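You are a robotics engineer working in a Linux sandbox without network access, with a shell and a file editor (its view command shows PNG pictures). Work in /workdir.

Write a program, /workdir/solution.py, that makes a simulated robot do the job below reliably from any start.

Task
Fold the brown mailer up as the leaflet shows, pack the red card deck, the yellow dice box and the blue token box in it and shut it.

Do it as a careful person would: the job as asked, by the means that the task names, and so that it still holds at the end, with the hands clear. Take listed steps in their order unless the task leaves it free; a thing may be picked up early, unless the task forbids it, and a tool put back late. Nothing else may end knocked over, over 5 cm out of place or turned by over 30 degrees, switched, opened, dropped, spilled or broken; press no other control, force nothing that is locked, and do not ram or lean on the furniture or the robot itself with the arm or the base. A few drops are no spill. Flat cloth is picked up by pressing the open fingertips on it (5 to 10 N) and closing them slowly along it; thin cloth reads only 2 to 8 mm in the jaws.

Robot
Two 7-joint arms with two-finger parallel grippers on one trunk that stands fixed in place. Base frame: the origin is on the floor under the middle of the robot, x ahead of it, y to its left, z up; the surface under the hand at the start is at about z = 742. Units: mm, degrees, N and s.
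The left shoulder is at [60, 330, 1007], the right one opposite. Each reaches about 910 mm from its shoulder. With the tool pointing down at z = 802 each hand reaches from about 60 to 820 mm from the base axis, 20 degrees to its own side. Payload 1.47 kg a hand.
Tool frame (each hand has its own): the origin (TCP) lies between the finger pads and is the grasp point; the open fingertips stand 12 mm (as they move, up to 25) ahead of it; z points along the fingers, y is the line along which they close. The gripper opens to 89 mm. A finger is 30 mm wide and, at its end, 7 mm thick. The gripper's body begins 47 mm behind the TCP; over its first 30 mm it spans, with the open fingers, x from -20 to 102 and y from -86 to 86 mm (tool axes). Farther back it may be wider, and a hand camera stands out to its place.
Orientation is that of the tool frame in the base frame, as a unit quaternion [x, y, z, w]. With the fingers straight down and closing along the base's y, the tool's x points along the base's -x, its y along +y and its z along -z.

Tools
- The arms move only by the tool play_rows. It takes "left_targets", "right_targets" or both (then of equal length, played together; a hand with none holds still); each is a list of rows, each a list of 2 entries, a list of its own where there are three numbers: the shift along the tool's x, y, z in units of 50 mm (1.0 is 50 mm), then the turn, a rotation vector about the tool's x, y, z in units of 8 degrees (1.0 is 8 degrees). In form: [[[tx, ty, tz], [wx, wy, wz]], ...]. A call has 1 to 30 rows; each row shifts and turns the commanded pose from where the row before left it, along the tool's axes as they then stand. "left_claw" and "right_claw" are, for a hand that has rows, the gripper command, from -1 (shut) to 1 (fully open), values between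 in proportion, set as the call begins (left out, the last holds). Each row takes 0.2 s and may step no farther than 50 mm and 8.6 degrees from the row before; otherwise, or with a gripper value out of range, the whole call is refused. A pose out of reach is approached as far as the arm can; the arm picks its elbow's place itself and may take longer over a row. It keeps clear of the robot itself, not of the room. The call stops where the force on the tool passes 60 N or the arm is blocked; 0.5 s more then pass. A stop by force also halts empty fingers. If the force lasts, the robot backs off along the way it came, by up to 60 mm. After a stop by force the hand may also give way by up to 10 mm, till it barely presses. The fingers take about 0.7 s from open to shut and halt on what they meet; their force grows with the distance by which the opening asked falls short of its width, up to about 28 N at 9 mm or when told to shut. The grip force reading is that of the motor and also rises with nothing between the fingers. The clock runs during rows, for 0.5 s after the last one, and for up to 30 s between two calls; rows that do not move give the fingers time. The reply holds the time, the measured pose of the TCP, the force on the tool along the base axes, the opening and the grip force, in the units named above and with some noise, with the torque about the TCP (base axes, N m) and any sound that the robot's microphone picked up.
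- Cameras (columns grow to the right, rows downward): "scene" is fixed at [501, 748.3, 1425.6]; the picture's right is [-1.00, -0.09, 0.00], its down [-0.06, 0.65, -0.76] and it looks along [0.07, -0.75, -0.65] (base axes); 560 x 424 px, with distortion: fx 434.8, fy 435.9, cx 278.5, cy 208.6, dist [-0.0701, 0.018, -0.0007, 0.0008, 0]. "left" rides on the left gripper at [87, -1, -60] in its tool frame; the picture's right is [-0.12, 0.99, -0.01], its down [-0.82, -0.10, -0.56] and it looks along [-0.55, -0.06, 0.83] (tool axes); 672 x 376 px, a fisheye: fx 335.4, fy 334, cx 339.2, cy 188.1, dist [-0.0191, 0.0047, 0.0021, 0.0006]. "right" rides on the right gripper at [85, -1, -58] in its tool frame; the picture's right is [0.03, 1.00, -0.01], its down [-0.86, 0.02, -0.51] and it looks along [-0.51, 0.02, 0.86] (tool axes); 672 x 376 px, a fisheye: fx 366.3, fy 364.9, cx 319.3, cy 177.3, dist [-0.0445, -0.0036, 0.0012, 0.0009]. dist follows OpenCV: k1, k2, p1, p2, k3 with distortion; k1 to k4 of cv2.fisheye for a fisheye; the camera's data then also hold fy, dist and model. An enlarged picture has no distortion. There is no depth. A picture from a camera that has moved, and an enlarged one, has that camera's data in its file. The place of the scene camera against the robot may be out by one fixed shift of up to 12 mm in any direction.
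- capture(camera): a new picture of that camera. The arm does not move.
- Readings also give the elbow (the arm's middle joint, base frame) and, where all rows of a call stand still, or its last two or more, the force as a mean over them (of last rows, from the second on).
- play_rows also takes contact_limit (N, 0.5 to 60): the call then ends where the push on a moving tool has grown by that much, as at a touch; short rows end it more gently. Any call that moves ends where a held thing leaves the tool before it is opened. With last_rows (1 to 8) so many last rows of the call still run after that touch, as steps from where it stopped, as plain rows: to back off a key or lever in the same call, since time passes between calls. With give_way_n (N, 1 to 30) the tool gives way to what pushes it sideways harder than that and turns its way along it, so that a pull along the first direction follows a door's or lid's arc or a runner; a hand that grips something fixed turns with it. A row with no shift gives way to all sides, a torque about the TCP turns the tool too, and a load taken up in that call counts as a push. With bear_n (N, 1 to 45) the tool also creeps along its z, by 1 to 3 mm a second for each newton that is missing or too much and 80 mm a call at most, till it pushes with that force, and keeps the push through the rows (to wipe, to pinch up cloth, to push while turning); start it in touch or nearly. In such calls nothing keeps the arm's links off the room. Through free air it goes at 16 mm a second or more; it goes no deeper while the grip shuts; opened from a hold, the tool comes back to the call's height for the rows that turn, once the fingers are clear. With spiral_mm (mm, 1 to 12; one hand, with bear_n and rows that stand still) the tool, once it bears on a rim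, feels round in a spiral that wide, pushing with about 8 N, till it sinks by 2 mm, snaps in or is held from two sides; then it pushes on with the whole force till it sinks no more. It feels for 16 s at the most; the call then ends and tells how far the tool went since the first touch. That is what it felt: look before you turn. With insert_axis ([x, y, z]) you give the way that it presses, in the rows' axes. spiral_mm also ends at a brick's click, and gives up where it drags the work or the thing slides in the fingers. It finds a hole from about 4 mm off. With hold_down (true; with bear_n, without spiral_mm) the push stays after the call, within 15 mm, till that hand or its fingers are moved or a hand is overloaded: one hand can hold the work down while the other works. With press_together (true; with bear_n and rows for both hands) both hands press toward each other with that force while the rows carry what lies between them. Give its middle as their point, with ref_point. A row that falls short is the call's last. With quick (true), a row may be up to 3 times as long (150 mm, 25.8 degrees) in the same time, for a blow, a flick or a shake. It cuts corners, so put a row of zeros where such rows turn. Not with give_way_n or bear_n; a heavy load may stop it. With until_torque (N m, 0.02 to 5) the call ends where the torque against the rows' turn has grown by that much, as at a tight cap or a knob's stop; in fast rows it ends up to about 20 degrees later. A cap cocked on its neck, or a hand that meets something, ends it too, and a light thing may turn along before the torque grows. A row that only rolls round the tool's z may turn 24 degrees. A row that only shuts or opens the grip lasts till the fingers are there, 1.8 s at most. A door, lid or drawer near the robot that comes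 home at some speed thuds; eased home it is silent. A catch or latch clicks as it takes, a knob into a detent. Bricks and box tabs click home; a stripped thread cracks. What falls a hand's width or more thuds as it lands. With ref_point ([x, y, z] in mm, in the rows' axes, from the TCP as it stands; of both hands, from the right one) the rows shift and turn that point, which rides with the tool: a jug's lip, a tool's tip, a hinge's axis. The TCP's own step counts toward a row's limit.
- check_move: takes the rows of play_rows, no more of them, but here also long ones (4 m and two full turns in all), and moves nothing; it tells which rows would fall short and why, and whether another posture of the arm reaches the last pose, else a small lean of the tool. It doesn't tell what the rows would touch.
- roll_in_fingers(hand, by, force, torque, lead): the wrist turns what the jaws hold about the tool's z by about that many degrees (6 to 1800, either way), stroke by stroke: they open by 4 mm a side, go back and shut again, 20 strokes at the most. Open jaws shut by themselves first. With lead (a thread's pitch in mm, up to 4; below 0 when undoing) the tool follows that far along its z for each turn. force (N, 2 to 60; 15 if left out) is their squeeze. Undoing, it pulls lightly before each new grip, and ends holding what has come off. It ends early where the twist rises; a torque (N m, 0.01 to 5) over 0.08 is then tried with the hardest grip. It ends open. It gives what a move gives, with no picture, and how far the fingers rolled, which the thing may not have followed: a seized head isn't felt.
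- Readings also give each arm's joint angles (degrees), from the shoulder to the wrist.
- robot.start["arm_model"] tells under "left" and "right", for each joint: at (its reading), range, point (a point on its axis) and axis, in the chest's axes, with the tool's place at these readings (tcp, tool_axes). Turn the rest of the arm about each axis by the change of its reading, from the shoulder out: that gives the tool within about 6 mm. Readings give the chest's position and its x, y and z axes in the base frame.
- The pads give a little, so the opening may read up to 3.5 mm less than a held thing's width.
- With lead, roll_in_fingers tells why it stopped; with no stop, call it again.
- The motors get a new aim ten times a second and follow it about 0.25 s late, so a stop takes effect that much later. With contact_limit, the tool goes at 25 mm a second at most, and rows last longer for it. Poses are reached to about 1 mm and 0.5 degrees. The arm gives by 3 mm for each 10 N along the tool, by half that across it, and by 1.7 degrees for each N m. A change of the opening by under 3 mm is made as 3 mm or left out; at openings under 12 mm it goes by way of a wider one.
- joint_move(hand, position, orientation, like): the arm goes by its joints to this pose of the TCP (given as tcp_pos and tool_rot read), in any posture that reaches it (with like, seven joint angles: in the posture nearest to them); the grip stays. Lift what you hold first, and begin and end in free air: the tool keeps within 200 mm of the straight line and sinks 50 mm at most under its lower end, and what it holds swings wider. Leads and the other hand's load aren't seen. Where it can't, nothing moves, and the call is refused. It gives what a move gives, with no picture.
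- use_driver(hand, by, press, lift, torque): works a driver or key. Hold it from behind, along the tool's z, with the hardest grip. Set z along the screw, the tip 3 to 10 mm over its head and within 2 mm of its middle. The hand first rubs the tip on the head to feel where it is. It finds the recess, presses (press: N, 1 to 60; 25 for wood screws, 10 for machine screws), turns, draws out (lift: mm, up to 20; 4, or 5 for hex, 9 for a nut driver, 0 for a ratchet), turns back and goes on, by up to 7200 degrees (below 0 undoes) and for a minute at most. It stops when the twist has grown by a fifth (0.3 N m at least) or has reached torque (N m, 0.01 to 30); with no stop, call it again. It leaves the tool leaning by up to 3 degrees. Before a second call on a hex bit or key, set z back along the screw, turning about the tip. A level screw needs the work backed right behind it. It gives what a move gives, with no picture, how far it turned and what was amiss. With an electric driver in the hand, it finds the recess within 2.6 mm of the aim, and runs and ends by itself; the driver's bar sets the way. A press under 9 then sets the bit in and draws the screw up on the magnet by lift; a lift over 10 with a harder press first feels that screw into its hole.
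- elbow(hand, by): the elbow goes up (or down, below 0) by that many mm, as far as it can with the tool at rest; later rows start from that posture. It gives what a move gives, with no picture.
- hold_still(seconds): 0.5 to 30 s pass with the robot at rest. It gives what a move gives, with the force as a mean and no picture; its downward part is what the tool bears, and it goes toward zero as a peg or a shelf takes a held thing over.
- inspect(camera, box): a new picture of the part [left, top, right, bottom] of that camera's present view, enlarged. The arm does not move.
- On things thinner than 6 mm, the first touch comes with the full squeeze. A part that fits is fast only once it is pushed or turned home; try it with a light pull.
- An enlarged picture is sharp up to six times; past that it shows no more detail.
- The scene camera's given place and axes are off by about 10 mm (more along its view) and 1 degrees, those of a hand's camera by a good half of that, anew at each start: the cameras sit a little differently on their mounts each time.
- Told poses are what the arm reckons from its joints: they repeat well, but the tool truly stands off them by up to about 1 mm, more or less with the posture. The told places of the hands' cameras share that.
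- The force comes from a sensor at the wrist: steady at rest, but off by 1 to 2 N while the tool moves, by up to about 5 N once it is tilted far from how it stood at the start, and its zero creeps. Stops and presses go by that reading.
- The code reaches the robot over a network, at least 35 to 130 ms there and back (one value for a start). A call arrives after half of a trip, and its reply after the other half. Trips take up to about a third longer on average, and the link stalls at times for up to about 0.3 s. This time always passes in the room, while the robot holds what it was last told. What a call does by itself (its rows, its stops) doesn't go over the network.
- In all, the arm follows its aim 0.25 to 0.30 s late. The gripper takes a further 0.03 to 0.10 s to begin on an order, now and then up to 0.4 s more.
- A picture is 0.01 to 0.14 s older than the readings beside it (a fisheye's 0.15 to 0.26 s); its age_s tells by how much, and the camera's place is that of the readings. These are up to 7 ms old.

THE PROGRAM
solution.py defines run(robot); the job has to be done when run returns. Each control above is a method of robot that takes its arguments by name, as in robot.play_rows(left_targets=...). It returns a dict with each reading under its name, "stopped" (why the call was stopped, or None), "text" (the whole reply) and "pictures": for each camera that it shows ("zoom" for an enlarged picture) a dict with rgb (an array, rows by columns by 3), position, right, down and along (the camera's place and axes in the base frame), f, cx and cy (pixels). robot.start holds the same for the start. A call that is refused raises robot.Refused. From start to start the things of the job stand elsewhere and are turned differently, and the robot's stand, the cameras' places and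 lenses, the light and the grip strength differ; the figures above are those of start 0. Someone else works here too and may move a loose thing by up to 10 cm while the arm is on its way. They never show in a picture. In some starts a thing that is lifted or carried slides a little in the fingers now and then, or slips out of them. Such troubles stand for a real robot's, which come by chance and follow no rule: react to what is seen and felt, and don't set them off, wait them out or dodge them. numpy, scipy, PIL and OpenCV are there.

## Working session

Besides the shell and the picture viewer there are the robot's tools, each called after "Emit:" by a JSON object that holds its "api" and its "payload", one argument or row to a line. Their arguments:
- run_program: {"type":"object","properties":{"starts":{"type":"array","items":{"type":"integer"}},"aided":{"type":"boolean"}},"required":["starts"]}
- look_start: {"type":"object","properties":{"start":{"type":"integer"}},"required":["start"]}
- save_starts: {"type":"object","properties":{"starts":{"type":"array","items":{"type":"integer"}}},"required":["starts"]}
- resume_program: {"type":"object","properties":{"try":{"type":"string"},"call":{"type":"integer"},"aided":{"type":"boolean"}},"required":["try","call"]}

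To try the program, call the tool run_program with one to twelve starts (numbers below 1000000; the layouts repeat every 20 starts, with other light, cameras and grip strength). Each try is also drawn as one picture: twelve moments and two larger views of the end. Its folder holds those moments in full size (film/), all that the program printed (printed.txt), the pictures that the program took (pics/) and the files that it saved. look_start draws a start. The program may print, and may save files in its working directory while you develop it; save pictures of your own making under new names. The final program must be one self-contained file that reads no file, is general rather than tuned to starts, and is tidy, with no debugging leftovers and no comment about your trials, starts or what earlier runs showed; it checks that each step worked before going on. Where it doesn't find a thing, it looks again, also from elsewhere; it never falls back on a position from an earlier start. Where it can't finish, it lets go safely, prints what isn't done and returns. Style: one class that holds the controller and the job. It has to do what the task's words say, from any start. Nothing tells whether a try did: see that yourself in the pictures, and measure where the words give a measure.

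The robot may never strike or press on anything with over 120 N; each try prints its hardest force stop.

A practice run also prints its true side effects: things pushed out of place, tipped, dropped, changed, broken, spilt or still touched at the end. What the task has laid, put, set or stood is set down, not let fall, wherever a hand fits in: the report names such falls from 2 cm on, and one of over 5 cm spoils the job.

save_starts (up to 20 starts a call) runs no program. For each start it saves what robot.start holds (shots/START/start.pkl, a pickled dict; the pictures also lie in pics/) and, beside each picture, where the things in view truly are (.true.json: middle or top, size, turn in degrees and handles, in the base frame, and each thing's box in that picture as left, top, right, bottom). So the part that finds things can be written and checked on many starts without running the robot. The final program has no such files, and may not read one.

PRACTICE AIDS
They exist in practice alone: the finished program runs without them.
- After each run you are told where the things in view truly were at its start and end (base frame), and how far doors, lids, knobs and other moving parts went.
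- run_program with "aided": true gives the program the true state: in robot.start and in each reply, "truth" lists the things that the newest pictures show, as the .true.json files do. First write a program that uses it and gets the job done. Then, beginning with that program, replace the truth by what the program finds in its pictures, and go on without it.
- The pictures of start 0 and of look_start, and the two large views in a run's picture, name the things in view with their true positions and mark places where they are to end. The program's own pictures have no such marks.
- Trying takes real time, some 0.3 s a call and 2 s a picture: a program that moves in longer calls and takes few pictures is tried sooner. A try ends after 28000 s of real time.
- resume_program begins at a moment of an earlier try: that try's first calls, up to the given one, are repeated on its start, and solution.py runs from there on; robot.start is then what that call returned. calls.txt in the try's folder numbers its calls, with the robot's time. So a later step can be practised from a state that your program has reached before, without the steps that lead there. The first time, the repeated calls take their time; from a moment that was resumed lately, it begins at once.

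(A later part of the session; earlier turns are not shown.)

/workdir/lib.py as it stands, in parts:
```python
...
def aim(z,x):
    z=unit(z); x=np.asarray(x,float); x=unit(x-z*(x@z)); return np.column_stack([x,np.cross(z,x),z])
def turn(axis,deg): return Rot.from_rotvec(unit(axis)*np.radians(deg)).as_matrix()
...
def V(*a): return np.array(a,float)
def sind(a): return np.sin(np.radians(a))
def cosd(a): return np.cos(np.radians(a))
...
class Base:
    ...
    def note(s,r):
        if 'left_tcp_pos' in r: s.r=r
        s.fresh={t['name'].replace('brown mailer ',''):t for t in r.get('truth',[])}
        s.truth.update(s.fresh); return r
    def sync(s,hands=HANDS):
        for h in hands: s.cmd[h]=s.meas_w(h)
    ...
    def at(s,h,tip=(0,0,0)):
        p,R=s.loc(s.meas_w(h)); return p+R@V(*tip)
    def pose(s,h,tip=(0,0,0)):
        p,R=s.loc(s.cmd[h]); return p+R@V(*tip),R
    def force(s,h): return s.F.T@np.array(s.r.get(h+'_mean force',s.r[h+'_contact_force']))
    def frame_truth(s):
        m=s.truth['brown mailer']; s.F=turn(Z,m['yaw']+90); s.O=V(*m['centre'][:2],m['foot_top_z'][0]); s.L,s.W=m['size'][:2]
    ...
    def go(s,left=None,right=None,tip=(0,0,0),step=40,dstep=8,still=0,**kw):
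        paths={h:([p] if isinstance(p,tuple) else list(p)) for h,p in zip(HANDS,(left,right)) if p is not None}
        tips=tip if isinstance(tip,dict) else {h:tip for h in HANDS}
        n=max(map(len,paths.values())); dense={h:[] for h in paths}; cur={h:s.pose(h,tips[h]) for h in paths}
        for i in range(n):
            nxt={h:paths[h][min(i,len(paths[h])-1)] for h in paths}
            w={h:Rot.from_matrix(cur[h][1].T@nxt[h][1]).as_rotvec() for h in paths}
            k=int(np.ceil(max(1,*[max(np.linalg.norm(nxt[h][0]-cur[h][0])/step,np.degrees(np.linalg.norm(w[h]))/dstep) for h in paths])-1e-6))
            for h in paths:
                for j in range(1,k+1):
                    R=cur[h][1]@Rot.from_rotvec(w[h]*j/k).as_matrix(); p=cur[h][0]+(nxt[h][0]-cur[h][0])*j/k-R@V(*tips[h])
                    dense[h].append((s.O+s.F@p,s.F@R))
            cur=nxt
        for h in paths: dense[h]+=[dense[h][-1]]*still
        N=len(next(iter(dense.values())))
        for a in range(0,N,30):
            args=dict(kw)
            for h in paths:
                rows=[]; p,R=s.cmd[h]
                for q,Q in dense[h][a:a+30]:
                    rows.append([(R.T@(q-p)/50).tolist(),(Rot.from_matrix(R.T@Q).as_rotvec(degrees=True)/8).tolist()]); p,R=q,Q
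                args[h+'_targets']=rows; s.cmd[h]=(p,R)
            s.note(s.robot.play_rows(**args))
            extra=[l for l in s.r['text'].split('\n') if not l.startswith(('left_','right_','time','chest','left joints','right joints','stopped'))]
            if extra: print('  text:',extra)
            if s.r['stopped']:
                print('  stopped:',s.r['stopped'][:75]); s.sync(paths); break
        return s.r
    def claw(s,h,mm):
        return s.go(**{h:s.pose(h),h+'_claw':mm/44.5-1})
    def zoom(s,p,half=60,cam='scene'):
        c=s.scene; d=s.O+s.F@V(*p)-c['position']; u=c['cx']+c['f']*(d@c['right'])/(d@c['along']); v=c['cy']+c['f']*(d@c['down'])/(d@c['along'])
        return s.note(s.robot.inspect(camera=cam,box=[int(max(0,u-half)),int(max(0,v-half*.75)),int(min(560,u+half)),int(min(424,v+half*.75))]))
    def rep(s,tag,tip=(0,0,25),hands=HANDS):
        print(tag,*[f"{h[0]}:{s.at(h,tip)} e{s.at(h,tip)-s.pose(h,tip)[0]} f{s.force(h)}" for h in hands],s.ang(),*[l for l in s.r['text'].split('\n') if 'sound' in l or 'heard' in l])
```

View /workdir/v/a.png

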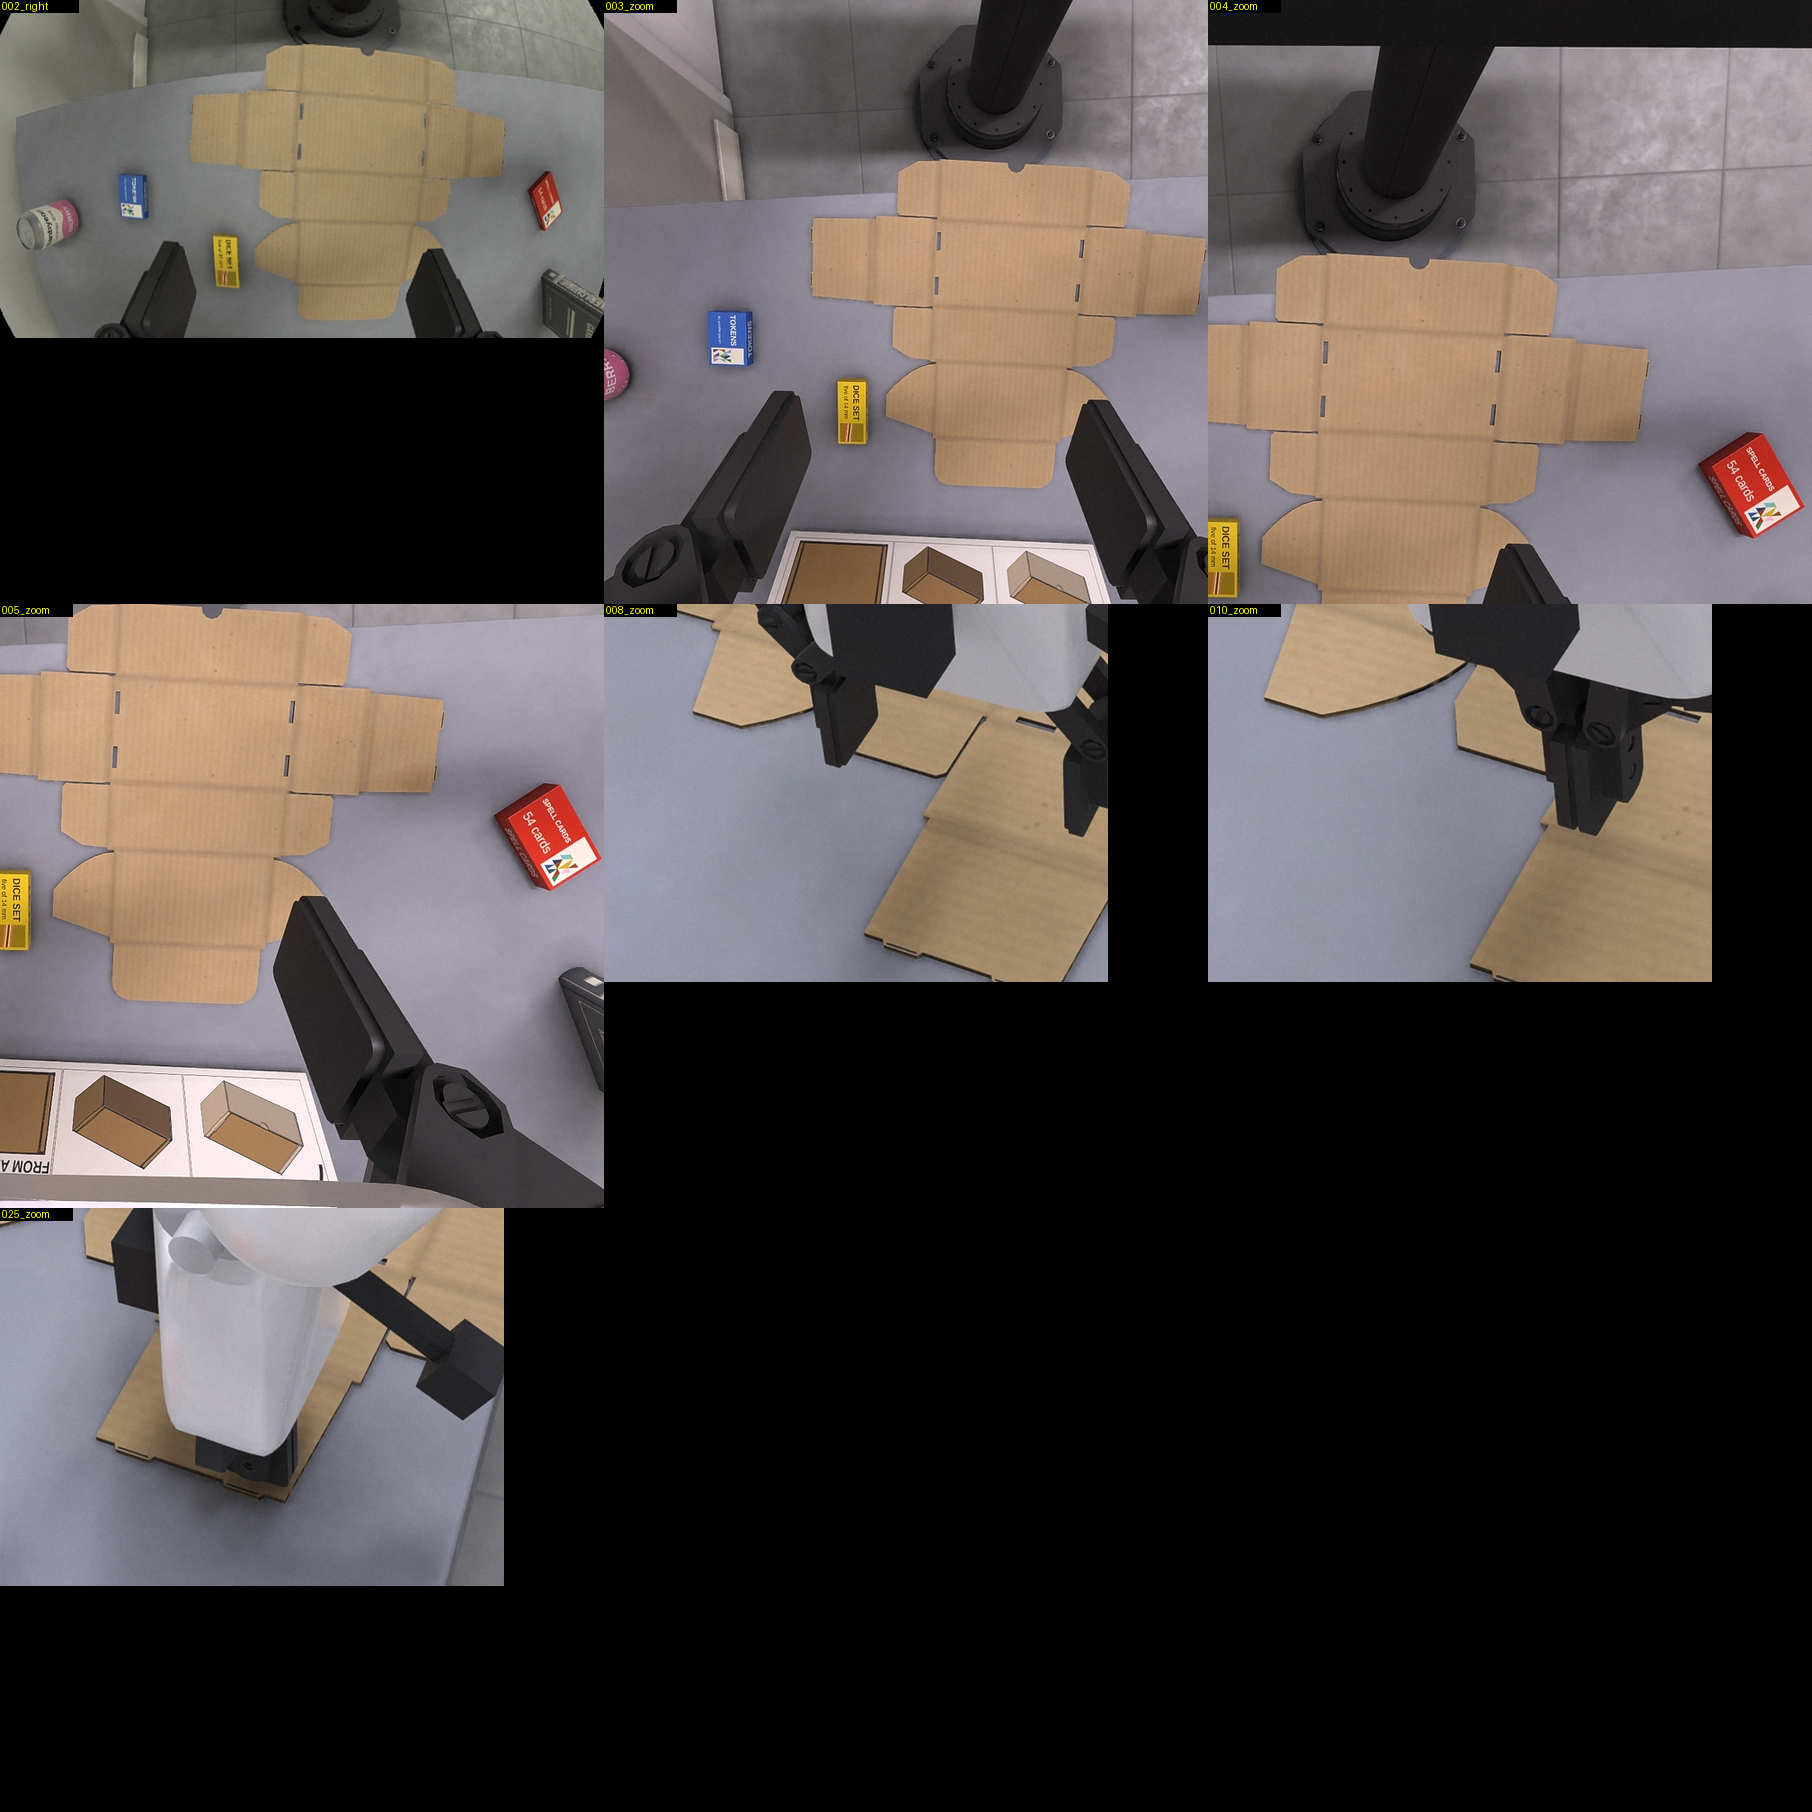

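```bash
cd /workdir; python3 - <<'E'
s=open('lib.py').read()
s=s.replace("""            s.note(s.robot.play_rows(**args))
""","""            s.note(s.robot.play_rows(**args))
            extra=[l for l in s.r['text'].split('\\n') if not l.startswith(('left_','right_','time','chest','left joints','right joints','stopped'))]
            if extra: print('  text:',extra)
""")
s=s.replace("print('  stopped:',s.r['stopped'])","print('  stopped:',s.r['stopped'][:75])")
open('lib.py','w').write(s)
E
cat > e1.py <<'E'
def run(robot):
    s=Base(robot); s.scene=robot.start['pictures']['scene']; s.frame_truth(); T=(0,0,25)
    D=aim(-Z,-X)
    J=lambda:print(s.r['left_joint angles'],s.r['right_joint angles'])
    s.go(left=(V(0,330,250),D),right=(V(120,-20,330),turn(Y,30)@D)); s.rep('a');J()
    s.go(left=(V(0,330,150),turn(Z,90)@D),tip=T); s.rep('b');J()
    s.go(right=(V(0,0,60),D),right_claw=-1,tip=T); s.rep('c');J()
    s.claw('left',0); s.rep('d')
    s.go(left=(V(0,285,20),D),tip=T)
    s.rep('pre');J()
E
cat lib.py e1.py > solution.py
```

```text
(no output)
```

Emit:
{"api": "run_program", "payload": {
  "starts": [1],
  "aided": true
}}

```text
start 1: the program ran to its end; ended at 14 s after 5 calls; force stops 0; side effects: none; picture: runs/004_start1/film.png
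truly, at the start (base frame, mm): brown mailer middle [529.0, -87.0, 732.0], turned -93.0 degrees; red card deck middle [639.0, 283.0, 739.0], turned 34.0 degrees; brown mailer inside top [533.0, -88.0, 733.0], turned -93.0 degrees; yellow dice box middle [715.0, -290.0, 738.0], turned -2.0 degrees; blue token box middle [616.0, -442.0, 738.0], turned -3.0 degrees; brown mailer left front ear middle [446.0, 36.0, 732.0], turned to -0.0 degrees (shut 90.0, open 0.0); brown mailer right inner wall middle [517.0, -300.0, 732.0], turned to 0.0 degrees (shut 90.0, open 0.0); brown mailer front wall middle [439.0, -82.0, 732.0], turned to -0.0 degrees (shut 90.0, open 0.0); brown mailer left outer wall middle [536.0, 46.0, 732.0], turned to -0.0 degrees (shut 90.0, open 0.0); brown mailer left wall top middle [539.0, 86.0, 732.0], turned to 0.0 degrees (shut 90.0, open 0.0); brown mailer right wall top middle [519.0, -261.0, 732.0], turned to 0.0 degrees (shut 90.0, open 0.0); brown mailer left inner wall middle [541.0, 125.0, 732.0], turned to 0.0 degrees (shut 90.0, open 0.0); brown mailer right front ear middle [433.0, -200.0, 732.0], turned to -0.0 degrees (shut 90.0, open 0.0); brown mailer right outer wall middle [521.0, -221.0, 732.0], turned to -0.0 degrees (shut 90.0, open 0.0); brown mailer left back ear middle [625.0, 26.0, 732.0], turned to 0.0 degrees (shut 90.0, open 0.0); brown mailer right back ear middle [612.0, -210.0, 732.0], turned to 0.0 degrees (shut 90.0, open 0.0)
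truly, at the end (base frame, mm): brown mailer middle [529.0, -87.0, 732.0], turned -93.0 degrees; red card deck middle [639.0, 283.0, 739.0], turned 34.0 degrees; brown mailer inside top [533.0, -88.0, 733.0], turned -93.0 degrees; yellow dice box middle [715.0, -290.0, 738.0], turned -2.0 degrees; blue token box middle [616.0, -442.0, 738.0], turned -3.0 degrees; brown mailer left inner wall middle [541.0, 125.0, 732.0], turned to 0.0 degrees (shut 90.0, open 0.0); brown mailer left wall top middle [539.0, 86.0, 732.0], turned to 0.0 degrees (shut 90.0, open 0.0); brown mailer right outer wall middle [521.0, -221.0, 732.0], turned to -0.0 degrees (shut 90.0, open 0.0); brown mailer right front ear middle [433.0, -200.0, 732.0], turned to -0.0 degrees (shut 90.0, open 0.0); brown mailer front wall middle [439.0, -82.0, 732.0], turned to -0.0 degrees (shut 90.0, open 0.0); brown mailer right wall top middle [519.0, -261.0, 732.0], turned to 0.0 degrees (shut 90.0, open 0.0); brown mailer left outer wall middle [536.0, 46.0, 732.0], turned to -0.0 degrees (shut 90.0, open 0.0); brown mailer right back ear middle [612.0, -210.0, 732.0], turned to 0.0 degrees (shut 90.0, open 0.0); brown mailer back wall middle [620.0, -92.0, 732.0], turned to -0.0 degrees (shut 90.0, open 0.0); brown mailer left front ear middle [446.0, 36.0, 732.0], turned to -0.0 degrees (shut 90.0, open 0.0); brown mailer right inner wall middle [517.0, -300.0, 732.0], turned to 0.0 degrees (shut 90.0, open 0.0)
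truly, parts that move: brown mailer left front ear turns from 90 (shut) to 0 (open) degrees: -0 at the start, -0 to -0 on the way, -0 at the end; brown mailer right inner wall turns from 90 (shut) to 0 (open) degrees: 0 at the start, 0 to 0 on the way, 0 at the end; brown mailer front wall turns from 90 (shut) to 0 (open) degrees: -0 at the start, -0 to -0 on the way, -0 at the end; brown mailer left outer wall turns from 90 (shut) to 0 (open) degrees: -0 at the start, -0 to -0 on the way, -0 at the end; brown mailer left wall top turns from 90 (shut) to 0 (open) degrees: 0 at the start, 0 to 0 on the way, 0 at the end; brown mailer right wall top turns from 90 (shut) to 0 (open) degrees: 0 at the start, 0 to 0 on the way, 0 at the end; brown mailer left inner wall turns from 90 (shut) to 0 (open) degrees: 0 at the start, 0 to 0 on the way, 0 at the end; brown mailer right front ear turns from 90 (shut) to 0 (open) degrees: -0 at the start, -0 to -0 on the way, -0 at the end
  text: ['right hand out of reach, approached as far as the arm can: row 7 (row 7: joint 1 at its end (1 is at the shoulder); short by 16.0 mm and 2.0 degrees)']
a l:[-33.2 286.  242.1] e[-33.2 -44.   17.1] f[-0.4 -0.  -0.3] r:[ 54.6 -88.6 309.8] e[-52.9 -68.6   1.4] f[ 0.2 -0.8 -0.1]  M=[0. 0. 2.] -93.0 t0
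[27.1, -1.0, -10.9, 113.0, -0.2, 68.1, -165.8] [175.6, -57.3, -104.4, 29.3, -47.7, 130.0, -144.7]
b l:[-33.  287.3 168.1] e[-33.  -42.7  18.1] f[ 0.  -0.1  0.1] r:[ 54.7 -88.6 309.7] e[-52.8 -68.6   1.3] f[ 0.4 -0.9  0.1]  M=[0. 0. 2.] -93.0 t0
[25.9, 2.7, -10.1, 121.3, 0.6, 56.1, -76.8] [175.7, -57.4, -104.4, 29.1, -47.7, 130.1, -144.7]
c l:[-32.9 287.1 168. ] e[-32.9 -42.9  18. ] f[-0.1  0.1 -0.2] r:[-16.1 -68.8  47.6] e[-16.1 -68.8 -12.4] f[0.4 0.1 0.1]  M=[0. 0. 2.] -93.0 t0
[25.9, 2.8, -10.1, 121.3, 0.6, 56.1, -76.8] [127.1, -61.9, -96.0, 126.7, -78.1, 66.5, -106.2]
d l:[-32.9 287.1 168. ] e[-32.9 -42.9  18. ] f[-0.  -0.  -0.1] r:[-16.2 -68.8  47.7] e[-16.2 -68.8 -12.3] f[0.1 0.1 0.1]  M=[0. 0. 2.] -93.0 t0
pre l:[-32.9 242.1  38.4] e[-32.9 -42.9  18.4] f[ 0.1 -0.1  0. ] r:[-16.1 -68.8  47.7] e[-16.1 -68.8 -12.3] f[-0.1 -0.1  0.3]  M=[0. 0. 2.] -93.0 t0
[22.8, 17.7, -1.7, 126.0, 0.8, 36.1, -161.7] [127.1, -61.9, -96.0, 126.7, -78.1, 66.5, -106.2]
```

```bash
cd /workdir; python3 - <<'E'
s=open('lib.py').read()
s=s.replace("""            if s.r['stopped']:
""","""            if 'out of reach' in s.r['text']: s.sync(paths); break
            if s.r['stopped']:
""")
open('lib.py','w').write(s)
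E
cat > e1.py <<'E'
def run(robot):
    s=Base(robot); s.scene=robot.start['pictures']['scene']; s.frame_truth(); T=(0,0,25)
    D=aim(-Z,-X)
    s.go(left=(V(0,280,20),D),right=(V(0,0,20),D),right_claw=-1,left_claw=-1,tip=T)
    s.go(right=(V(0,0,-15),D),tip=T,step=2,contact_limit=3)
    p=s.pose('right')[0]; s.go(right=(p-5*Z,D),still=3); s.rep('press')
    s.go(left=(V(0,280,-10),D),tip=T,step=2,contact_limit=3)
    s.go(left=s.pose('left'),still=3); s.rep('touchL',hands=['left'])
    p=s.pose('left')[0]; s.go(left=(p-2*Z,D),still=3); s.rep('dn',hands=['left'])
    f=s.force('left')[2]; z0=s.pose('left',T)[0][2]+f*0.3; print('z0',z0)
    s.go(left=(V(0,280,z0+.5),D),tip=T,still=3); s.rep('hover',hands=['left'])
    s.go(left=(V(0,240,z0+.5),D),tip=T,step=1.5,contact_limit=2); s.rep('edge',hands=['left'])
    s.go(left=s.pose('left'),still=3); s.rep('edge',hands=['left'])
    y=s.at('left',T)[1]; r=y-7-97-0.8
    for a in (0,3,6,10,15,20,30,40):
        s.go(left=(V(0,97+7+r*cosd(a),z0+.5+r*sind(a)),D),tip=T,step=3,still=3); s.rep(a,hands=['left'])
    s.zoom(V(0,150,50),100)
E
cat lib.py e1.py > solution.py
```

```text
(no output)
```

Emit:
{"api": "run_program", "payload": {
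  "starts": [1],
  "aided": true
}}

```text
start 1: the program ran to its end; ended at 40 s after 18 calls; force stops 0; side effects: order is still touched; picture: runs/005_start1/film.png
truly, at the start (base frame, mm): brown mailer middle [529.0, -87.0, 732.0], turned -93.0 degrees; red card deck middle [639.0, 283.0, 739.0], turned 34.0 degrees; brown mailer inside top [533.0, -88.0, 733.0], turned -93.0 degrees; yellow dice box middle [715.0, -290.0, 738.0], turned -2.0 degrees; blue token box middle [616.0, -442.0, 738.0], turned -3.0 degrees; brown mailer left front ear middle [446.0, 36.0, 732.0], turned to -0.0 degrees (shut 90.0, open 0.0); brown mailer right inner wall middle [517.0, -300.0, 732.0], turned to 0.0 degrees (shut 90.0, open 0.0); brown mailer front wall middle [439.0, -82.0, 732.0], turned to -0.0 degrees (shut 90.0, open 0.0); brown mailer left outer wall middle [536.0, 46.0, 732.0], turned to -0.0 degrees (shut 90.0, open 0.0); brown mailer left wall top middle [539.0, 86.0, 732.0], turned to 0.0 degrees (shut 90.0, open 0.0); brown mailer right wall top middle [519.0, -261.0, 732.0], turned to 0.0 degrees (shut 90.0, open 0.0); brown mailer left inner wall middle [541.0, 125.0, 732.0], turned to 0.0 degrees (shut 90.0, open 0.0); brown mailer right front ear middle [433.0, -200.0, 732.0], turned to -0.0 degrees (shut 90.0, open 0.0); brown mailer right outer wall middle [521.0, -221.0, 732.0], turned to -0.0 degrees (shut 90.0, open 0.0); brown mailer left back ear middle [625.0, 26.0, 732.0], turned to 0.0 degrees (shut 90.0, open 0.0); brown mailer right back ear middle [612.0, -210.0, 732.0], turned to 0.0 degrees (shut 90.0, open 0.0)
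truly, at the end (base frame, mm): brown mailer middle [530.0, -102.0, 732.0], turned -93.0 degrees; red card deck middle [639.0, 283.0, 739.0], turned 34.0 degrees; brown mailer inside top [534.0, -102.0, 733.0], turned -93.0 degrees; yellow dice box middle [715.0, -290.0, 738.0], turned -2.0 degrees; blue token box middle [616.0, -442.0, 738.0], turned -3.0 degrees; brown mailer front wall middle [440.0, -98.0, 732.0], turned to 0.0 degrees (shut 90.0, open 0.0); brown mailer back wall middle [621.0, -106.0, 732.0], turned to -0.0 degrees (shut 90.0, open 0.0); brown mailer left inner wall middle [540.0, 111.0, 733.0], turned to 0.2 degrees (shut 90.0, open 0.0); brown mailer left wall top middle [538.0, 72.0, 733.0], turned to 0.3 degrees (shut 90.0, open 0.0); brown mailer left outer wall middle [536.0, 32.0, 732.0], turned to 0.5 degrees (shut 90.0, open 0.0); brown mailer left front ear middle [446.0, 20.0, 732.0], turned to 0.0 degrees (shut 90.0, open 0.0); brown mailer left back ear middle [625.0, 12.0, 732.0], turned to 0.0 degrees (shut 90.0, open 0.0); brown mailer right outer wall middle [524.0, -236.0, 732.0], turned to -0.0 degrees (shut 90.0, open 0.0); brown mailer right front ear middle [435.0, -216.0, 732.0], turned to 0.0 degrees (shut 90.0, open 0.0); brown mailer right back ear middle [614.0, -224.0, 732.0], turned to 0.0 degrees (shut 90.0, open 0.0); brown mailer lid middle [710.0, -110.0, 732.0], turned to 0.0 degrees (shut 90.0, open 0.0)
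truly, parts that move: brown mailer left front ear turns from 90 (shut) to 0 (open) degrees: -0 at the start, -0 to -0 on the way, 0 at the end; brown mailer right inner wall turns from 90 (shut) to 0 (open) degrees: 0 at the start, 0 to 0 on the way, 0 at the end; brown mailer front wall turns from 90 (shut) to 0 (open) degrees: -0 at the start, -0 to -0 on the way, 0 at the end; brown mailer left outer wall turns from 90 (shut) to 0 (open) degrees: -0 at the start, -0 to 0.5 on the way, 0.5 at the end; brown mailer left wall top turns from 90 (shut) to 0 (open) degrees: 0 at the start, 0 to 0.3 on the way, 0.3 at the end; brown mailer right wall top turns from 90 (shut) to 0 (open) degrees: 0 at the start, 0 to 0 on the way, 0 at the end; brown mailer left inner wall turns from 90 (shut) to 0 (open) degrees: 0 at the start, 0 to 0.2 on the way, 0.2 at the end; brown mailer right front ear turns from 90 (shut) to 0 (open) degrees: -0 at the start, -0 to -0 on the way, 0 at the end
  stopped: stopped in row 12 (right hand): the force on the tool changed by as much as
press l:[ -0.9 279.6  20.5] e[-0.9 -0.4  0.5] f[-0.1 -0.1 -0.4] r:[ 0.2 -0.1  2.7] e[0.1 0.2 4.8] f[-3.3 -3.5 10.2]  M=[0. 0. 2.] -93.0 t0
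  stopped: stopped in row 12 (left hand): the force on the tool changed by as much as 
touchL l:[ -0.  279.8  -0.2] e[-0.1  0.2  0.1] f[-0.  -0.2  0.3]  M=[0. 0. 2.] -93.0 t0
dn l:[ -0.3 280.3  -0.6] e[-0.2  0.7  1.7] f[-1.8 -0.3  6.3]  M=[0. 0. 2.] -93.0 t0
z0 -0.4009999999999514
hover l:[ -1.  281.4  -0.4] e[-1.   1.4 -0.5] f[-0.1 -0.4  0.8]  M=[0. 0. 2.] -93.0 t0
edge l:[ -0.4 240.3  -0.2] e[-0.4  0.3 -0.3] f[-0.1  1.  -0.1]  M=[  1.8 -14.9   2. ] -93.0 t0
edge l:[ -0.4 240.2  -0.3] e[-0.4  0.2 -0.4] f[-0.1  0.8  0. ]  M=[  1.8 -14.9   2. ] -93.0 t0
0 l:[ -0.4 240.2  -0.3] e[-0.4  0.8 -0.4] f[-0.1  0.6 -0. ]  M=[  1.8 -14.9   2. ] -93.0 t0
3 l:[ -0.4 239.4   6.8] e[-0.4  0.2 -0.4] f[ 0.   0.1 -0.1]  M=[  1.8 -14.9   2. ] -93.0 t0
6 l:[ -0.3 238.5  13.6] e[-0.3 -0.2 -0.6] f[ 0.  -0.  -0.1]  M=[  1.8 -14.9   2. ] -93.0 t0
10 l:[ -0.5 237.3  23.3] e[-0.5  0.  -0.3] f[ 0.3 -0.  -0.1]  M=[  1.8 -14.9   2. ] -93.0 t0
15 l:[ -0.9 235.   35. ] e[-0.9  0.3 -0.1] f[ 0.1  0.2 -0.1]  M=[  1.8 -14.9   2. ] -93.0 t0
20 l:[ -0.6 231.3  45.5] e[-0.6  0.1 -0.9] f[ 0.1 -0.  -0.1]  M=[  1.8 -14.9   2. ] -93.0 t0
30 l:[ -0.5 222.   67.4] e[-0.5  0.8 -0.4] f[-0.  -0.1 -0.2]  M=[  1.8 -14.9   2. ] -93.0 t0
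40 l:[ -0.9 208.4  86.4] e[-0.9  0.7 -0.7] f[ 0.2  0.  -0.4]  M=[  1.8 -14.9   2. ] -93.0 t0
```

```bash
cd /workdir; cat > e1.py <<'E'
def run(robot):
    s=Base(robot); s.scene=robot.start['pictures']['scene']; s.frame_truth(); T=(0,0,25)
    D=aim(-Z,-X)
    s.go(left=(V(0,280,20),D),right=(V(0,0,10),D),right_claw=-1,left_claw=-1,tip=T)
    s.go(right=s.pose('right'),still=6,bear_n=12,hold_down=True); s.sync(['right']); s.rep('press')
    s.go(left=(V(0,280,-10),D),tip=T,step=2,contact_limit=3)
    z0=0
    s.go(left=(V(0,280,z0+.5),D),tip=T,still=3); s.rep('hover')
    s.go(left=(V(0,240,z0+.5),D),tip=T,step=1.5,contact_limit=2); s.rep('edge')
    s.go(left=s.pose('left'),still=3); s.rep('edge')
    y=s.at('left',T)[1]; r=y-7-97-0.8
    for a in (0,3,6,10,15,20,30,40):
        s.go(left=(V(0,97+7+r*cosd(a),z0+.5+r*sind(a)),D),tip=T,step=3,still=3); s.rep(a)
    s.zoom(V(0,150,50),100)
E
cat lib.py e1.py > solution.py
```

```text
(no output)
```

Emit:
{"api": "run_program", "payload": {
  "starts": [1],
  "aided": true
}}

```text
start 1: the program ran to its end; ended at 33 s after 15 calls; force stops 0; side effects: order is still touched; picture: runs/006_start1/film.png
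truly, at the start (base frame, mm): brown mailer middle [529.0, -87.0, 732.0], turned -93.0 degrees; red card deck middle [639.0, 283.0, 739.0], turned 34.0 degrees; brown mailer inside top [533.0, -88.0, 733.0], turned -93.0 degrees; yellow dice box middle [715.0, -290.0, 738.0], turned -2.0 degrees; blue token box middle [616.0, -442.0, 738.0], turned -3.0 degrees; brown mailer left front ear middle [446.0, 36.0, 732.0], turned to -0.0 degrees (shut 90.0, open 0.0); brown mailer right inner wall middle [517.0, -300.0, 732.0], turned to 0.0 degrees (shut 90.0, open 0.0); brown mailer front wall middle [439.0, -82.0, 732.0], turned to -0.0 degrees (shut 90.0, open 0.0); brown mailer left outer wall middle [536.0, 46.0, 732.0], turned to -0.0 degrees (shut 90.0, open 0.0); brown mailer left wall top middle [539.0, 86.0, 732.0], turned to 0.0 degrees (shut 90.0, open 0.0); brown mailer right wall top middle [519.0, -261.0, 732.0], turned to 0.0 degrees (shut 90.0, open 0.0); brown mailer left inner wall middle [541.0, 125.0, 732.0], turned to 0.0 degrees (shut 90.0, open 0.0); brown mailer right front ear middle [433.0, -200.0, 732.0], turned to -0.0 degrees (shut 90.0, open 0.0); brown mailer right outer wall middle [521.0, -221.0, 732.0], turned to -0.0 degrees (shut 90.0, open 0.0); brown mailer left back ear middle [625.0, 26.0, 732.0], turned to 0.0 degrees (shut 90.0, open 0.0); brown mailer right back ear middle [612.0, -210.0, 732.0], turned to 0.0 degrees (shut 90.0, open 0.0)
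truly, at the end (base frame, mm): brown mailer middle [529.0, -87.0, 732.0], turned -93.0 degrees; red card deck middle [639.0, 283.0, 739.0], turned 34.0 degrees; brown mailer inside top [533.0, -87.0, 733.0], turned -93.0 degrees; yellow dice box middle [715.0, -290.0, 738.0], turned -2.0 degrees; blue token box middle [616.0, -442.0, 738.0], turned -3.0 degrees; brown mailer front wall middle [439.0, -82.0, 732.0], turned to 0.0 degrees (shut 90.0, open 0.0); brown mailer back wall middle [620.0, -92.0, 732.0], turned to 0.0 degrees (shut 90.0, open 0.0); brown mailer left inner wall middle [541.0, 126.0, 732.0], turned to 0.5 degrees (shut 90.0, open 0.0); brown mailer left wall top middle [539.0, 87.0, 732.0], turned to 0.3 degrees (shut 90.0, open 0.0); brown mailer left outer wall middle [537.0, 47.0, 732.0], turned to 0.0 degrees (shut 90.0, open 0.0); brown mailer right outer wall middle [522.0, -221.0, 732.0], turned to 0.0 degrees (shut 90.0, open 0.0); brown mailer left back ear middle [625.0, 26.0, 732.0], turned to 0.0 degrees (shut 90.0, open 0.0); brown mailer left front ear middle [447.0, 36.0, 732.0], turned to 0.0 degrees (shut 90.0, open 0.0); brown mailer right back ear middle [612.0, -210.0, 732.0], turned to 0.0 degrees (shut 90.0, open 0.0); brown mailer right front ear middle [433.0, -200.0, 732.0], turned to 0.0 degrees (shut 90.0, open 0.0); brown mailer right wall top middle [519.0, -260.0, 732.0], turned to -0.0 degrees (shut 90.0, open 0.0)
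truly, parts that move: brown mailer left front ear turns from 90 (shut) to 0 (open) degrees: -0 at the start, -0 to -0 on the way, 0 at the end; brown mailer right inner wall turns from 90 (shut) to 0 (open) degrees: 0 at the start, 0 to 0 on the way, 0 at the end; brown mailer front wall turns from 90 (shut) to 0 (open) degrees: -0 at the start, -0 to -0 on the way, 0 at the end; brown mailer left outer wall turns from 90 (shut) to 0 (open) degrees: -0 at the start, -0 to 6.2 on the way, 0 at the end; brown mailer left wall top turns from 90 (shut) to 0 (open) degrees: 0 at the start, 0 to 4.1 on the way, 0.3 at the end; brown mailer right wall top turns from 90 (shut) to 0 (open) degrees: 0 at the start, 0 to 0 on the way, -0 at the end; brown mailer left inner wall turns from 90 (shut) to 0 (open) degrees: 0 at the start, 0 to 3.8 on the way, 0.5 at the end; brown mailer right front ear turns from 90 (shut) to 0 (open) degrees: -0 at the start, -0 to -0 on the way, 0 at the end
press l:[ -0.8 279.9  19.5] e[-0.8 -0.1 -0.5] f[-0.  -0.  -0.3] r:[0.6 0.1 2.6] e[0. 0. 0.] f[-2.  -3.   9.6]  M=[0. 0. 2.] -93.0 t0
  stopped: stopped in row 12 (left hand): the force on the tool changed by as much as 
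hover l:[  0.1 280.3   0. ] e[ 0.1  0.3 -0.5] f[-0.   0.1 -0. ] r:[0.7 0.1 2.6] e[0.1 0.  0. ] f[-2.4 -3.7 12.3]  M=[0. 0. 2.] -93.0 t0
  stopped: stopped in row 20 (left hand): the force on the tool changed by as much as 
edge l:[  0.3 254.8   0.3] e[0. 0. 0.] f[0.4 1.  0. ] r:[0.7 0.1 2.6] e[0.1 0.  0. ] f[-2.3 -3.7 12.2]  M=[0. 0. 2.] -93.0 t0
edge l:[  0.2 254.8   0.4] e[-0.1 -0.   0.1] f[ 0.3  0.8 -0.1] r:[0.7 0.1 2.6] e[0.1 0.  0. ] f[-2.3 -3.7 12.4]  M=[0. 0. 2.] -93.0 t0
0 l:[  0.3 254.6   0.5] e[0.3 0.6 0. ] f[-0.4  2.2 -0. ] r:[0.7 0.2 2.6] e[0.1 0.1 0. ] f[-2.4 -3.7 12.4]  M=[0. 0. 2.] -93.0 t0
3 l:[  0.3 254.1   8.4] e[0.3 0.3 0. ] f[-0.4  2.6 -0.2] r:[0.7 0.2 2.6] e[0.1 0.1 0. ] f[-2.4 -3.6 12.3] LIW=1 LOW=2 LWT=2 M=[0. 0. 2.] -93.0 t0
6 l:[  0.5 253.5  16.4] e[0.5 0.3 0.2] f[-0.2  1.8 -0. ] r:[0.7 0.2 2.6] e[0.1 0.1 0. ] f[-2.3 -3.6 12.3] LIW=3 LOW=3 LWT=3 M=[0. 0. 2.] -93.0 t0
10 l:[  0.3 251.5  26.6] e[ 0.3 -0.2  0.1] f[-0.1  1.2 -0.1] r:[0.7 0.2 2.6] e[0.1 0.1 0. ] f[-2.3 -3.6 12.3] LIW=4 LOW=6 LWT=4 M=[0. 0. 2.] -93.0 t0
15 l:[  0.  248.6  39.7] e[ 0.  -0.3  0.4] f[ 0.1  0.1 -0.1] r:[0.7 0.2 2.6] e[0.1 0.1 0. ] f[-2.3 -3.5 12.3]  M=[0. 0. 2.] -93.0 t0
20 l:[  0.2 244.6  51.9] e[ 0.2 -0.4  0.1] f[ 0.1  0.  -0.3] r:[0.7 0.2 2.6] e[0.1 0.1 0. ] f[-2.3 -3.5 12.2]  M=[0. 0. 2.] -93.0 t0
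30 l:[  0.1 233.7  75.4] e[ 0.1 -0.2 -0.1] f[ 0.   0.  -0.2] r:[0.7 0.2 2.6] e[0.1 0.1 0. ] f[-2.3 -3.5 12.2]  M=[0. 0. 2.] -93.0 t0
40 l:[  0.4 217.9  96.9] e[ 0.4 -1.  -0. ] f[ 0.   0.1 -0.1] r:[0.8 0.2 2.6] e[0.2 0.1 0. ] f[-2.3 -3.5 12.2]  M=[0. 0. 2.] -93.0 t0
```

```bash
cd /workdir; cat > e1.py <<'E'
def run(robot):
    s=Base(robot); s.scene=robot.start['pictures']['scene']; s.frame_truth(); T=(-15,0,25)
    D=aim(-Z,-X); H=72; w=54; LH=['left']
    s.go(left=(V(-w-H-15,50,10),D),right=(V(0,-130,-3),D),right_claw=1,left_claw=-1,tip=T)
    s.go(right=s.pose('right'),still=6,bear_n=20,hold_down=True); s.sync(['right']); s.rep('press')
    s.go(left=(V(-w-H-15,50,.5),D),tip=T,still=2)
    s.go(left=(V(-w-H+15,50,.5),D),tip=T,step=1.5,contact_limit=2); s.rep('edge',T)
    x=s.at('left',T)[0]; r=-x-w-0.8
    for a in (0,10,20,30,40,50):
        s.go(left=(V(-w-r*cosd(a),50,.5+r*sind(a)),D),tip=T,step=3,still=3); s.rep(a,T,LH)
    def push(a,h):
        return (V(-w-h/np.tan(np.radians(a))-1.5,50,h+1.5),D)
    s.go(left=push(60,35),tip=T,step=3,still=3); s.rep('p60',T,LH)
    s.go(left=(V(-w-70,50,8),D),tip=T,step=6,still=3); s.rep('rel',T,LH)
    for a in (45,60,75,88):
        s.go(left=push(a,30),tip=T,step=4,still=4); s.rep(f'p{a}',T,LH); print(s.r['left_mean force'])
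    s.go(left=(V(-w-70,50,8),D),tip=T,step=6,still=3); s.rep('rel',T,LH); print(s.r['left_mean force'])
    s.note(robot.hold_still(seconds=10)); s.rep('10s',T,LH)
    s.go(left=push(88,45),tip=T,step=6,still=3); s.rep('p88',T,LH)
    s.note(robot.hold_still(seconds=10))
    s.go(left=(V(-w-70,50,15),D),tip=T,step=6,still=3); s.rep('rel',T,LH)
    for a in (105,120,135,150):
        s.go(left=[push(88,50)]+[(V(-w-H*cosd(b),50,H*sind(b)-12),D) for b in range(90,a+1,15)],tip=T,step=6,still=4); s.rep(f'p{a}',T,LH); print(s.r['left_mean force'])
        s.go(left=[(V(-w-H*cosd(b),50,H*sind(b)-12),D) for b in range(a,89,-15)]+[(V(-w-70,50,20),D)],tip=T,step=8,still=3); s.rep('rel',T,LH)
    s.note(robot.hold_still(seconds=20)); s.rep('20s',T,LH)
E
cat lib.py e1.py > solution.py
```

```text
(no output)
```

Emit:
{"api": "run_program", "payload": {
  "starts": [1],
  "aided": true
}}

```text
start 1: the program ran to its end; ended at 137 s after 32 calls; force stops 0; side effects: order is still touched; order right roll is still touched; order right inner is still touched; picture: runs/007_start1/film.png
truly, at the start (base frame, mm): brown mailer middle [529.0, -87.0, 732.0], turned -93.0 degrees; red card deck middle [639.0, 283.0, 739.0], turned 34.0 degrees; brown mailer inside top [533.0, -88.0, 733.0], turned -93.0 degrees; yellow dice box middle [715.0, -290.0, 738.0], turned -2.0 degrees; blue token box middle [616.0, -442.0, 738.0], turned -3.0 degrees; brown mailer left front ear middle [446.0, 36.0, 732.0], turned to -0.0 degrees (shut 90.0, open 0.0); brown mailer right inner wall middle [517.0, -300.0, 732.0], turned to 0.0 degrees (shut 90.0, open 0.0); brown mailer front wall middle [439.0, -82.0, 732.0], turned to -0.0 degrees (shut 90.0, open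 0.0); brown mailer left outer wall middle [536.0, 46.0, 732.0], turned to -0.0 degrees (shut 90.0, open 0.0); brown mailer left wall top middle [539.0, 86.0, 732.0], turned to 0.0 degrees (shut 90.0, open 0.0); brown mailer right wall top middle [519.0, -261.0, 732.0], turned to 0.0 degrees (shut 90.0, open 0.0); brown mailer left inner wall middle [541.0, 125.0, 732.0], turned to 0.0 degrees (shut 90.0, open 0.0); brown mailer right front ear middle [433.0, -200.0, 732.0], turned to -0.0 degrees (shut 90.0, open 0.0); brown mailer right outer wall middle [521.0, -221.0, 732.0], turned to -0.0 degrees (shut 90.0, open 0.0); brown mailer left back ear middle [625.0, 26.0, 732.0], turned to 0.0 degrees (shut 90.0, open 0.0); brown mailer right back ear middle [612.0, -210.0, 732.0], turned to 0.0 degrees (shut 90.0, open 0.0)
truly, at the end (base frame, mm): brown mailer middle [530.0, -87.0, 732.0], turned -93.0 degrees; red card deck middle [639.0, 283.0, 739.0], turned 34.0 degrees; brown mailer inside top [534.0, -87.0, 733.0], turned -93.0 degrees; yellow dice box middle [715.0, -290.0, 738.0], turned -2.0 degrees; blue token box middle [616.0, -442.0, 738.0], turned -3.0 degrees; brown mailer right outer wall middle [522.0, -221.0, 732.0], turned to -0.0 degrees (shut 90.0, open 0.0); brown mailer right wall top middle [520.0, -261.0, 732.0], turned to -0.0 degrees (shut 90.0, open 0.0); brown mailer right front ear middle [434.0, -200.0, 733.0], turned to -0.0 degrees (shut 90.0, open 0.0); brown mailer front wall middle [440.0, -82.0, 733.0], turned to 1.1 degrees (shut 90.0, open 0.0); brown mailer right inner wall middle [517.0, -300.0, 732.0], turned to 0.1 degrees (shut 90.0, open 0.0); brown mailer left front ear middle [448.0, 36.0, 733.0], turned to -0.0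 degrees (shut 90.0, open 0.0); brown mailer right back ear middle [612.0, -210.0, 732.0], turned to 0.0 degrees (shut 90.0, open 0.0); brown mailer back wall middle [621.0, -93.0, 732.0], turned to -0.0 degrees (shut 90.0, open 0.0); brown mailer left outer wall middle [538.0, 47.0, 732.0], turned to -0.0 degrees (shut 90.0, open 0.0); brown mailer left wall top middle [540.0, 86.0, 732.0], turned to 0.0 degrees (shut 90.0, open 0.0); brown mailer right lid wing middle [703.0, -211.0, 732.0], turned to 0.0 degrees (shut 90.0, open 0.0)
truly, parts that move: brown mailer left front ear turns from 90 (shut) to 0 (open) degrees: -0 at the start, -0 to -0 on the way, -0 at the end; brown mailer right inner wall turns from 90 (shut) to 0 (open) degrees: 0 at the start, 0 to 0.1 on the way, 0.1 at the end; brown mailer front wall turns from 90 (shut) to 0 (open) degrees: -0 at the start, -0 to 1.1 on the way, 1.1 at the end; brown mailer left outer wall turns from 90 (shut) to 0 (open) degrees: -0 at the start, -0 to -0 on the way, -0 at the end; brown mailer left wall top turns from 90 (shut) to 0 (open) degrees: 0 at the start, 0 to 0 on the way, 0 at the end; brown mailer right wall top turns from 90 (shut) to 0 (open) degrees: 0 at the start, 0 to 0 on the way, -0 at the end; brown mailer left inner wall turns from 90 (shut) to 0 (open) degrees: 0 at the start, 0 to 0 on the way, -0 at the end; brown mailer right front ear turns from 90 (shut) to 0 (open) degrees: -0 at the start, -0 to -0 on the way, -0 at the end
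6.7   50.3    0.1] e[-0.5  0.3 -0.4] f[-0.1  0.1 -0. ]  M=[0. 0. 2.] -93.0 t0
10 l:[-125.7   50.    13. ] e[-0.5 -0.  -0. ] f[-0.1 -0.  -0.1] FW=1 M=[1.  0.1 2. ] -93.0 t0
20 l:[-121.7   49.7   25.1] e[ 0.2 -0.3 -0.1] f[ 0.1  0.2 -0. ] FW=1 M=[1.  0.1 2. ] -93.0 t0
30 l:[-116.3   50.    36.3] e[ 0.3  0.  -0.4] f[ 0.1  0.1 -0.1] FW=1 M=[1.  0.1 2. ] -93.0 t0
40 l:[-108.7   50.    46.9] e[ 0.7  0.  -0. ] f[0.1 0.1 0. ] FW=1 M=[1.  0.1 2. ] -93.0 t0
50 l:[-100.2   49.8   55.7] e[ 0.3 -0.2 -0.1] f[-0.  -0.1 -0.1] FW=1 M=[1.  0.1 2. ] -93.0 t0
p60 l:[-75.6  50.1  36.2] e[ 0.1  0.1 -0.3] f[-0. -0. -0.] FW=1 M=[1.  0.1 2. ] -93.0 t0
rel l:[-123.8   49.9    7.6] e[ 0.2 -0.1 -0.4] f[0.1 0.  0. ] FW=1 M=[1.  0.1 2. ] -93.0 t0
p45 l:[-85.8  50.   30.6] e[-0.3  0.  -0.9] f[ 0.   0.1 -0.3] FW=1 M=[1.  0.1 2. ] -93.0 t0
[0.02, 0.07, -0.27]
p60 l:[-72.8  50.1  31.3] e[ 0.   0.1 -0.2] f[-0.  -0.1 -0.1] FW=1 M=[1.  0.1 2. ] -93.0 t0
[-0.01, -0.09, -0.12]
p75 l:[-63.5  49.5  31.1] e[ 0.  -0.5 -0.4] f[ 0.1 -0.2 -0.1] FW=1 M=[1.  0.1 2. ] -93.0 t0
[0.12, -0.19, -0.11]
p88 l:[-56.5  50.2  30.8] e[ 0.   0.2 -0.7] f[-0.1 -0.1 -0.1] FW=1 M=[1.  0.1 2. ] -93.0 t0
[-0.08, -0.05, -0.12]
rel l:[-124.1   49.8    7.1] e[-0.1 -0.2 -0.9] f[ 0.1 -0.1 -0.1] FW=1 M=[1.  0.1 2. ] -93.0 t0
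[0.06, -0.08, -0.13]
10s l:[-124.    49.7    7.2] e[ 0.  -0.3 -0.8] f[ 0.1 -0.1 -0.1] FW=1 M=[1.  0.1 2. ] -93.0 t0
p88 l:[-57.4  49.2  46. ] e[-0.4 -0.8 -0.5] f[-0.2 -0.2 -0.1] FW=1 M=[1.  0.1 2. ] -93.0 t0
rel l:[-123.7   50.1   15.3] e[0.3 0.1 0.3] f[-0.  -0.1  0.2] FW=1 M=[1.  0.1 2. ] -93.0 t0
p105 l:[-35.4  49.9  56.9] e[-0.  -0.1 -0.6] f[-0.1 -0.2  0.1] FW=1 M=[1.  0.1 2. ] -93.0 t0
[-0.08, -0.22, 0.07]
rel l:[-124.2   50.    20.5] e[-0.2  0.   0.5] f[ 0.1 -0.1 -0. ] FW=1 M=[1.  0.1 2. ] -93.0 t0
p120 l:[-19.1  49.4  50. ] e[-1.1 -0.6 -0.3] f[-0.2 -0.2  0.2] FW=1 M=[1.  0.1 2. ] -93.0 t0
[-0.24, -0.18, 0.24]
rel l:[-125.4   49.9   20.4] e[-1.4 -0.1  0.4] f[-0.1 -0.3  0.2] FW=1 M=[1.  0.1 2. ] -93.0 t0
p135 l:[-4.8 49.3 37.8] e[-1.7 -0.7 -1.1] f[-0.2 -0.3 -0. ] FW=1 M=[1.  0.1 2. ] -93.0 t0
[-0.18, -0.27, -0.04]
rel l:[-125.9   50.    20.5] e[-1.9 -0.   0.5] f[-0.3 -0.3  0.3] FW=1 M=[1.  0.1 2. ] -93.0 t0
p150 l:[ 5.6 49.7 23.1] e[-2.8 -0.3 -0.9] f[-0.3 -0.4 -0. ] FW=1 M=[1.  0.1 2. ] -93.0 t0
[-0.3, -0.35, -0.04]
rel l:[-127.7   49.8   20. ] e[-3.7 -0.2  0. ] f[-0.3 -0.3  0.1] FW=1 M=[1.  0.1 2. ] -93.0 t0
20s l:[-127.7   49.8   20. ] e[-3.7 -0.2  0. ] f[-0.2 -0.2  0. ] FW=1 M=[1.  0.1 2. ] -93.0 t0
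```

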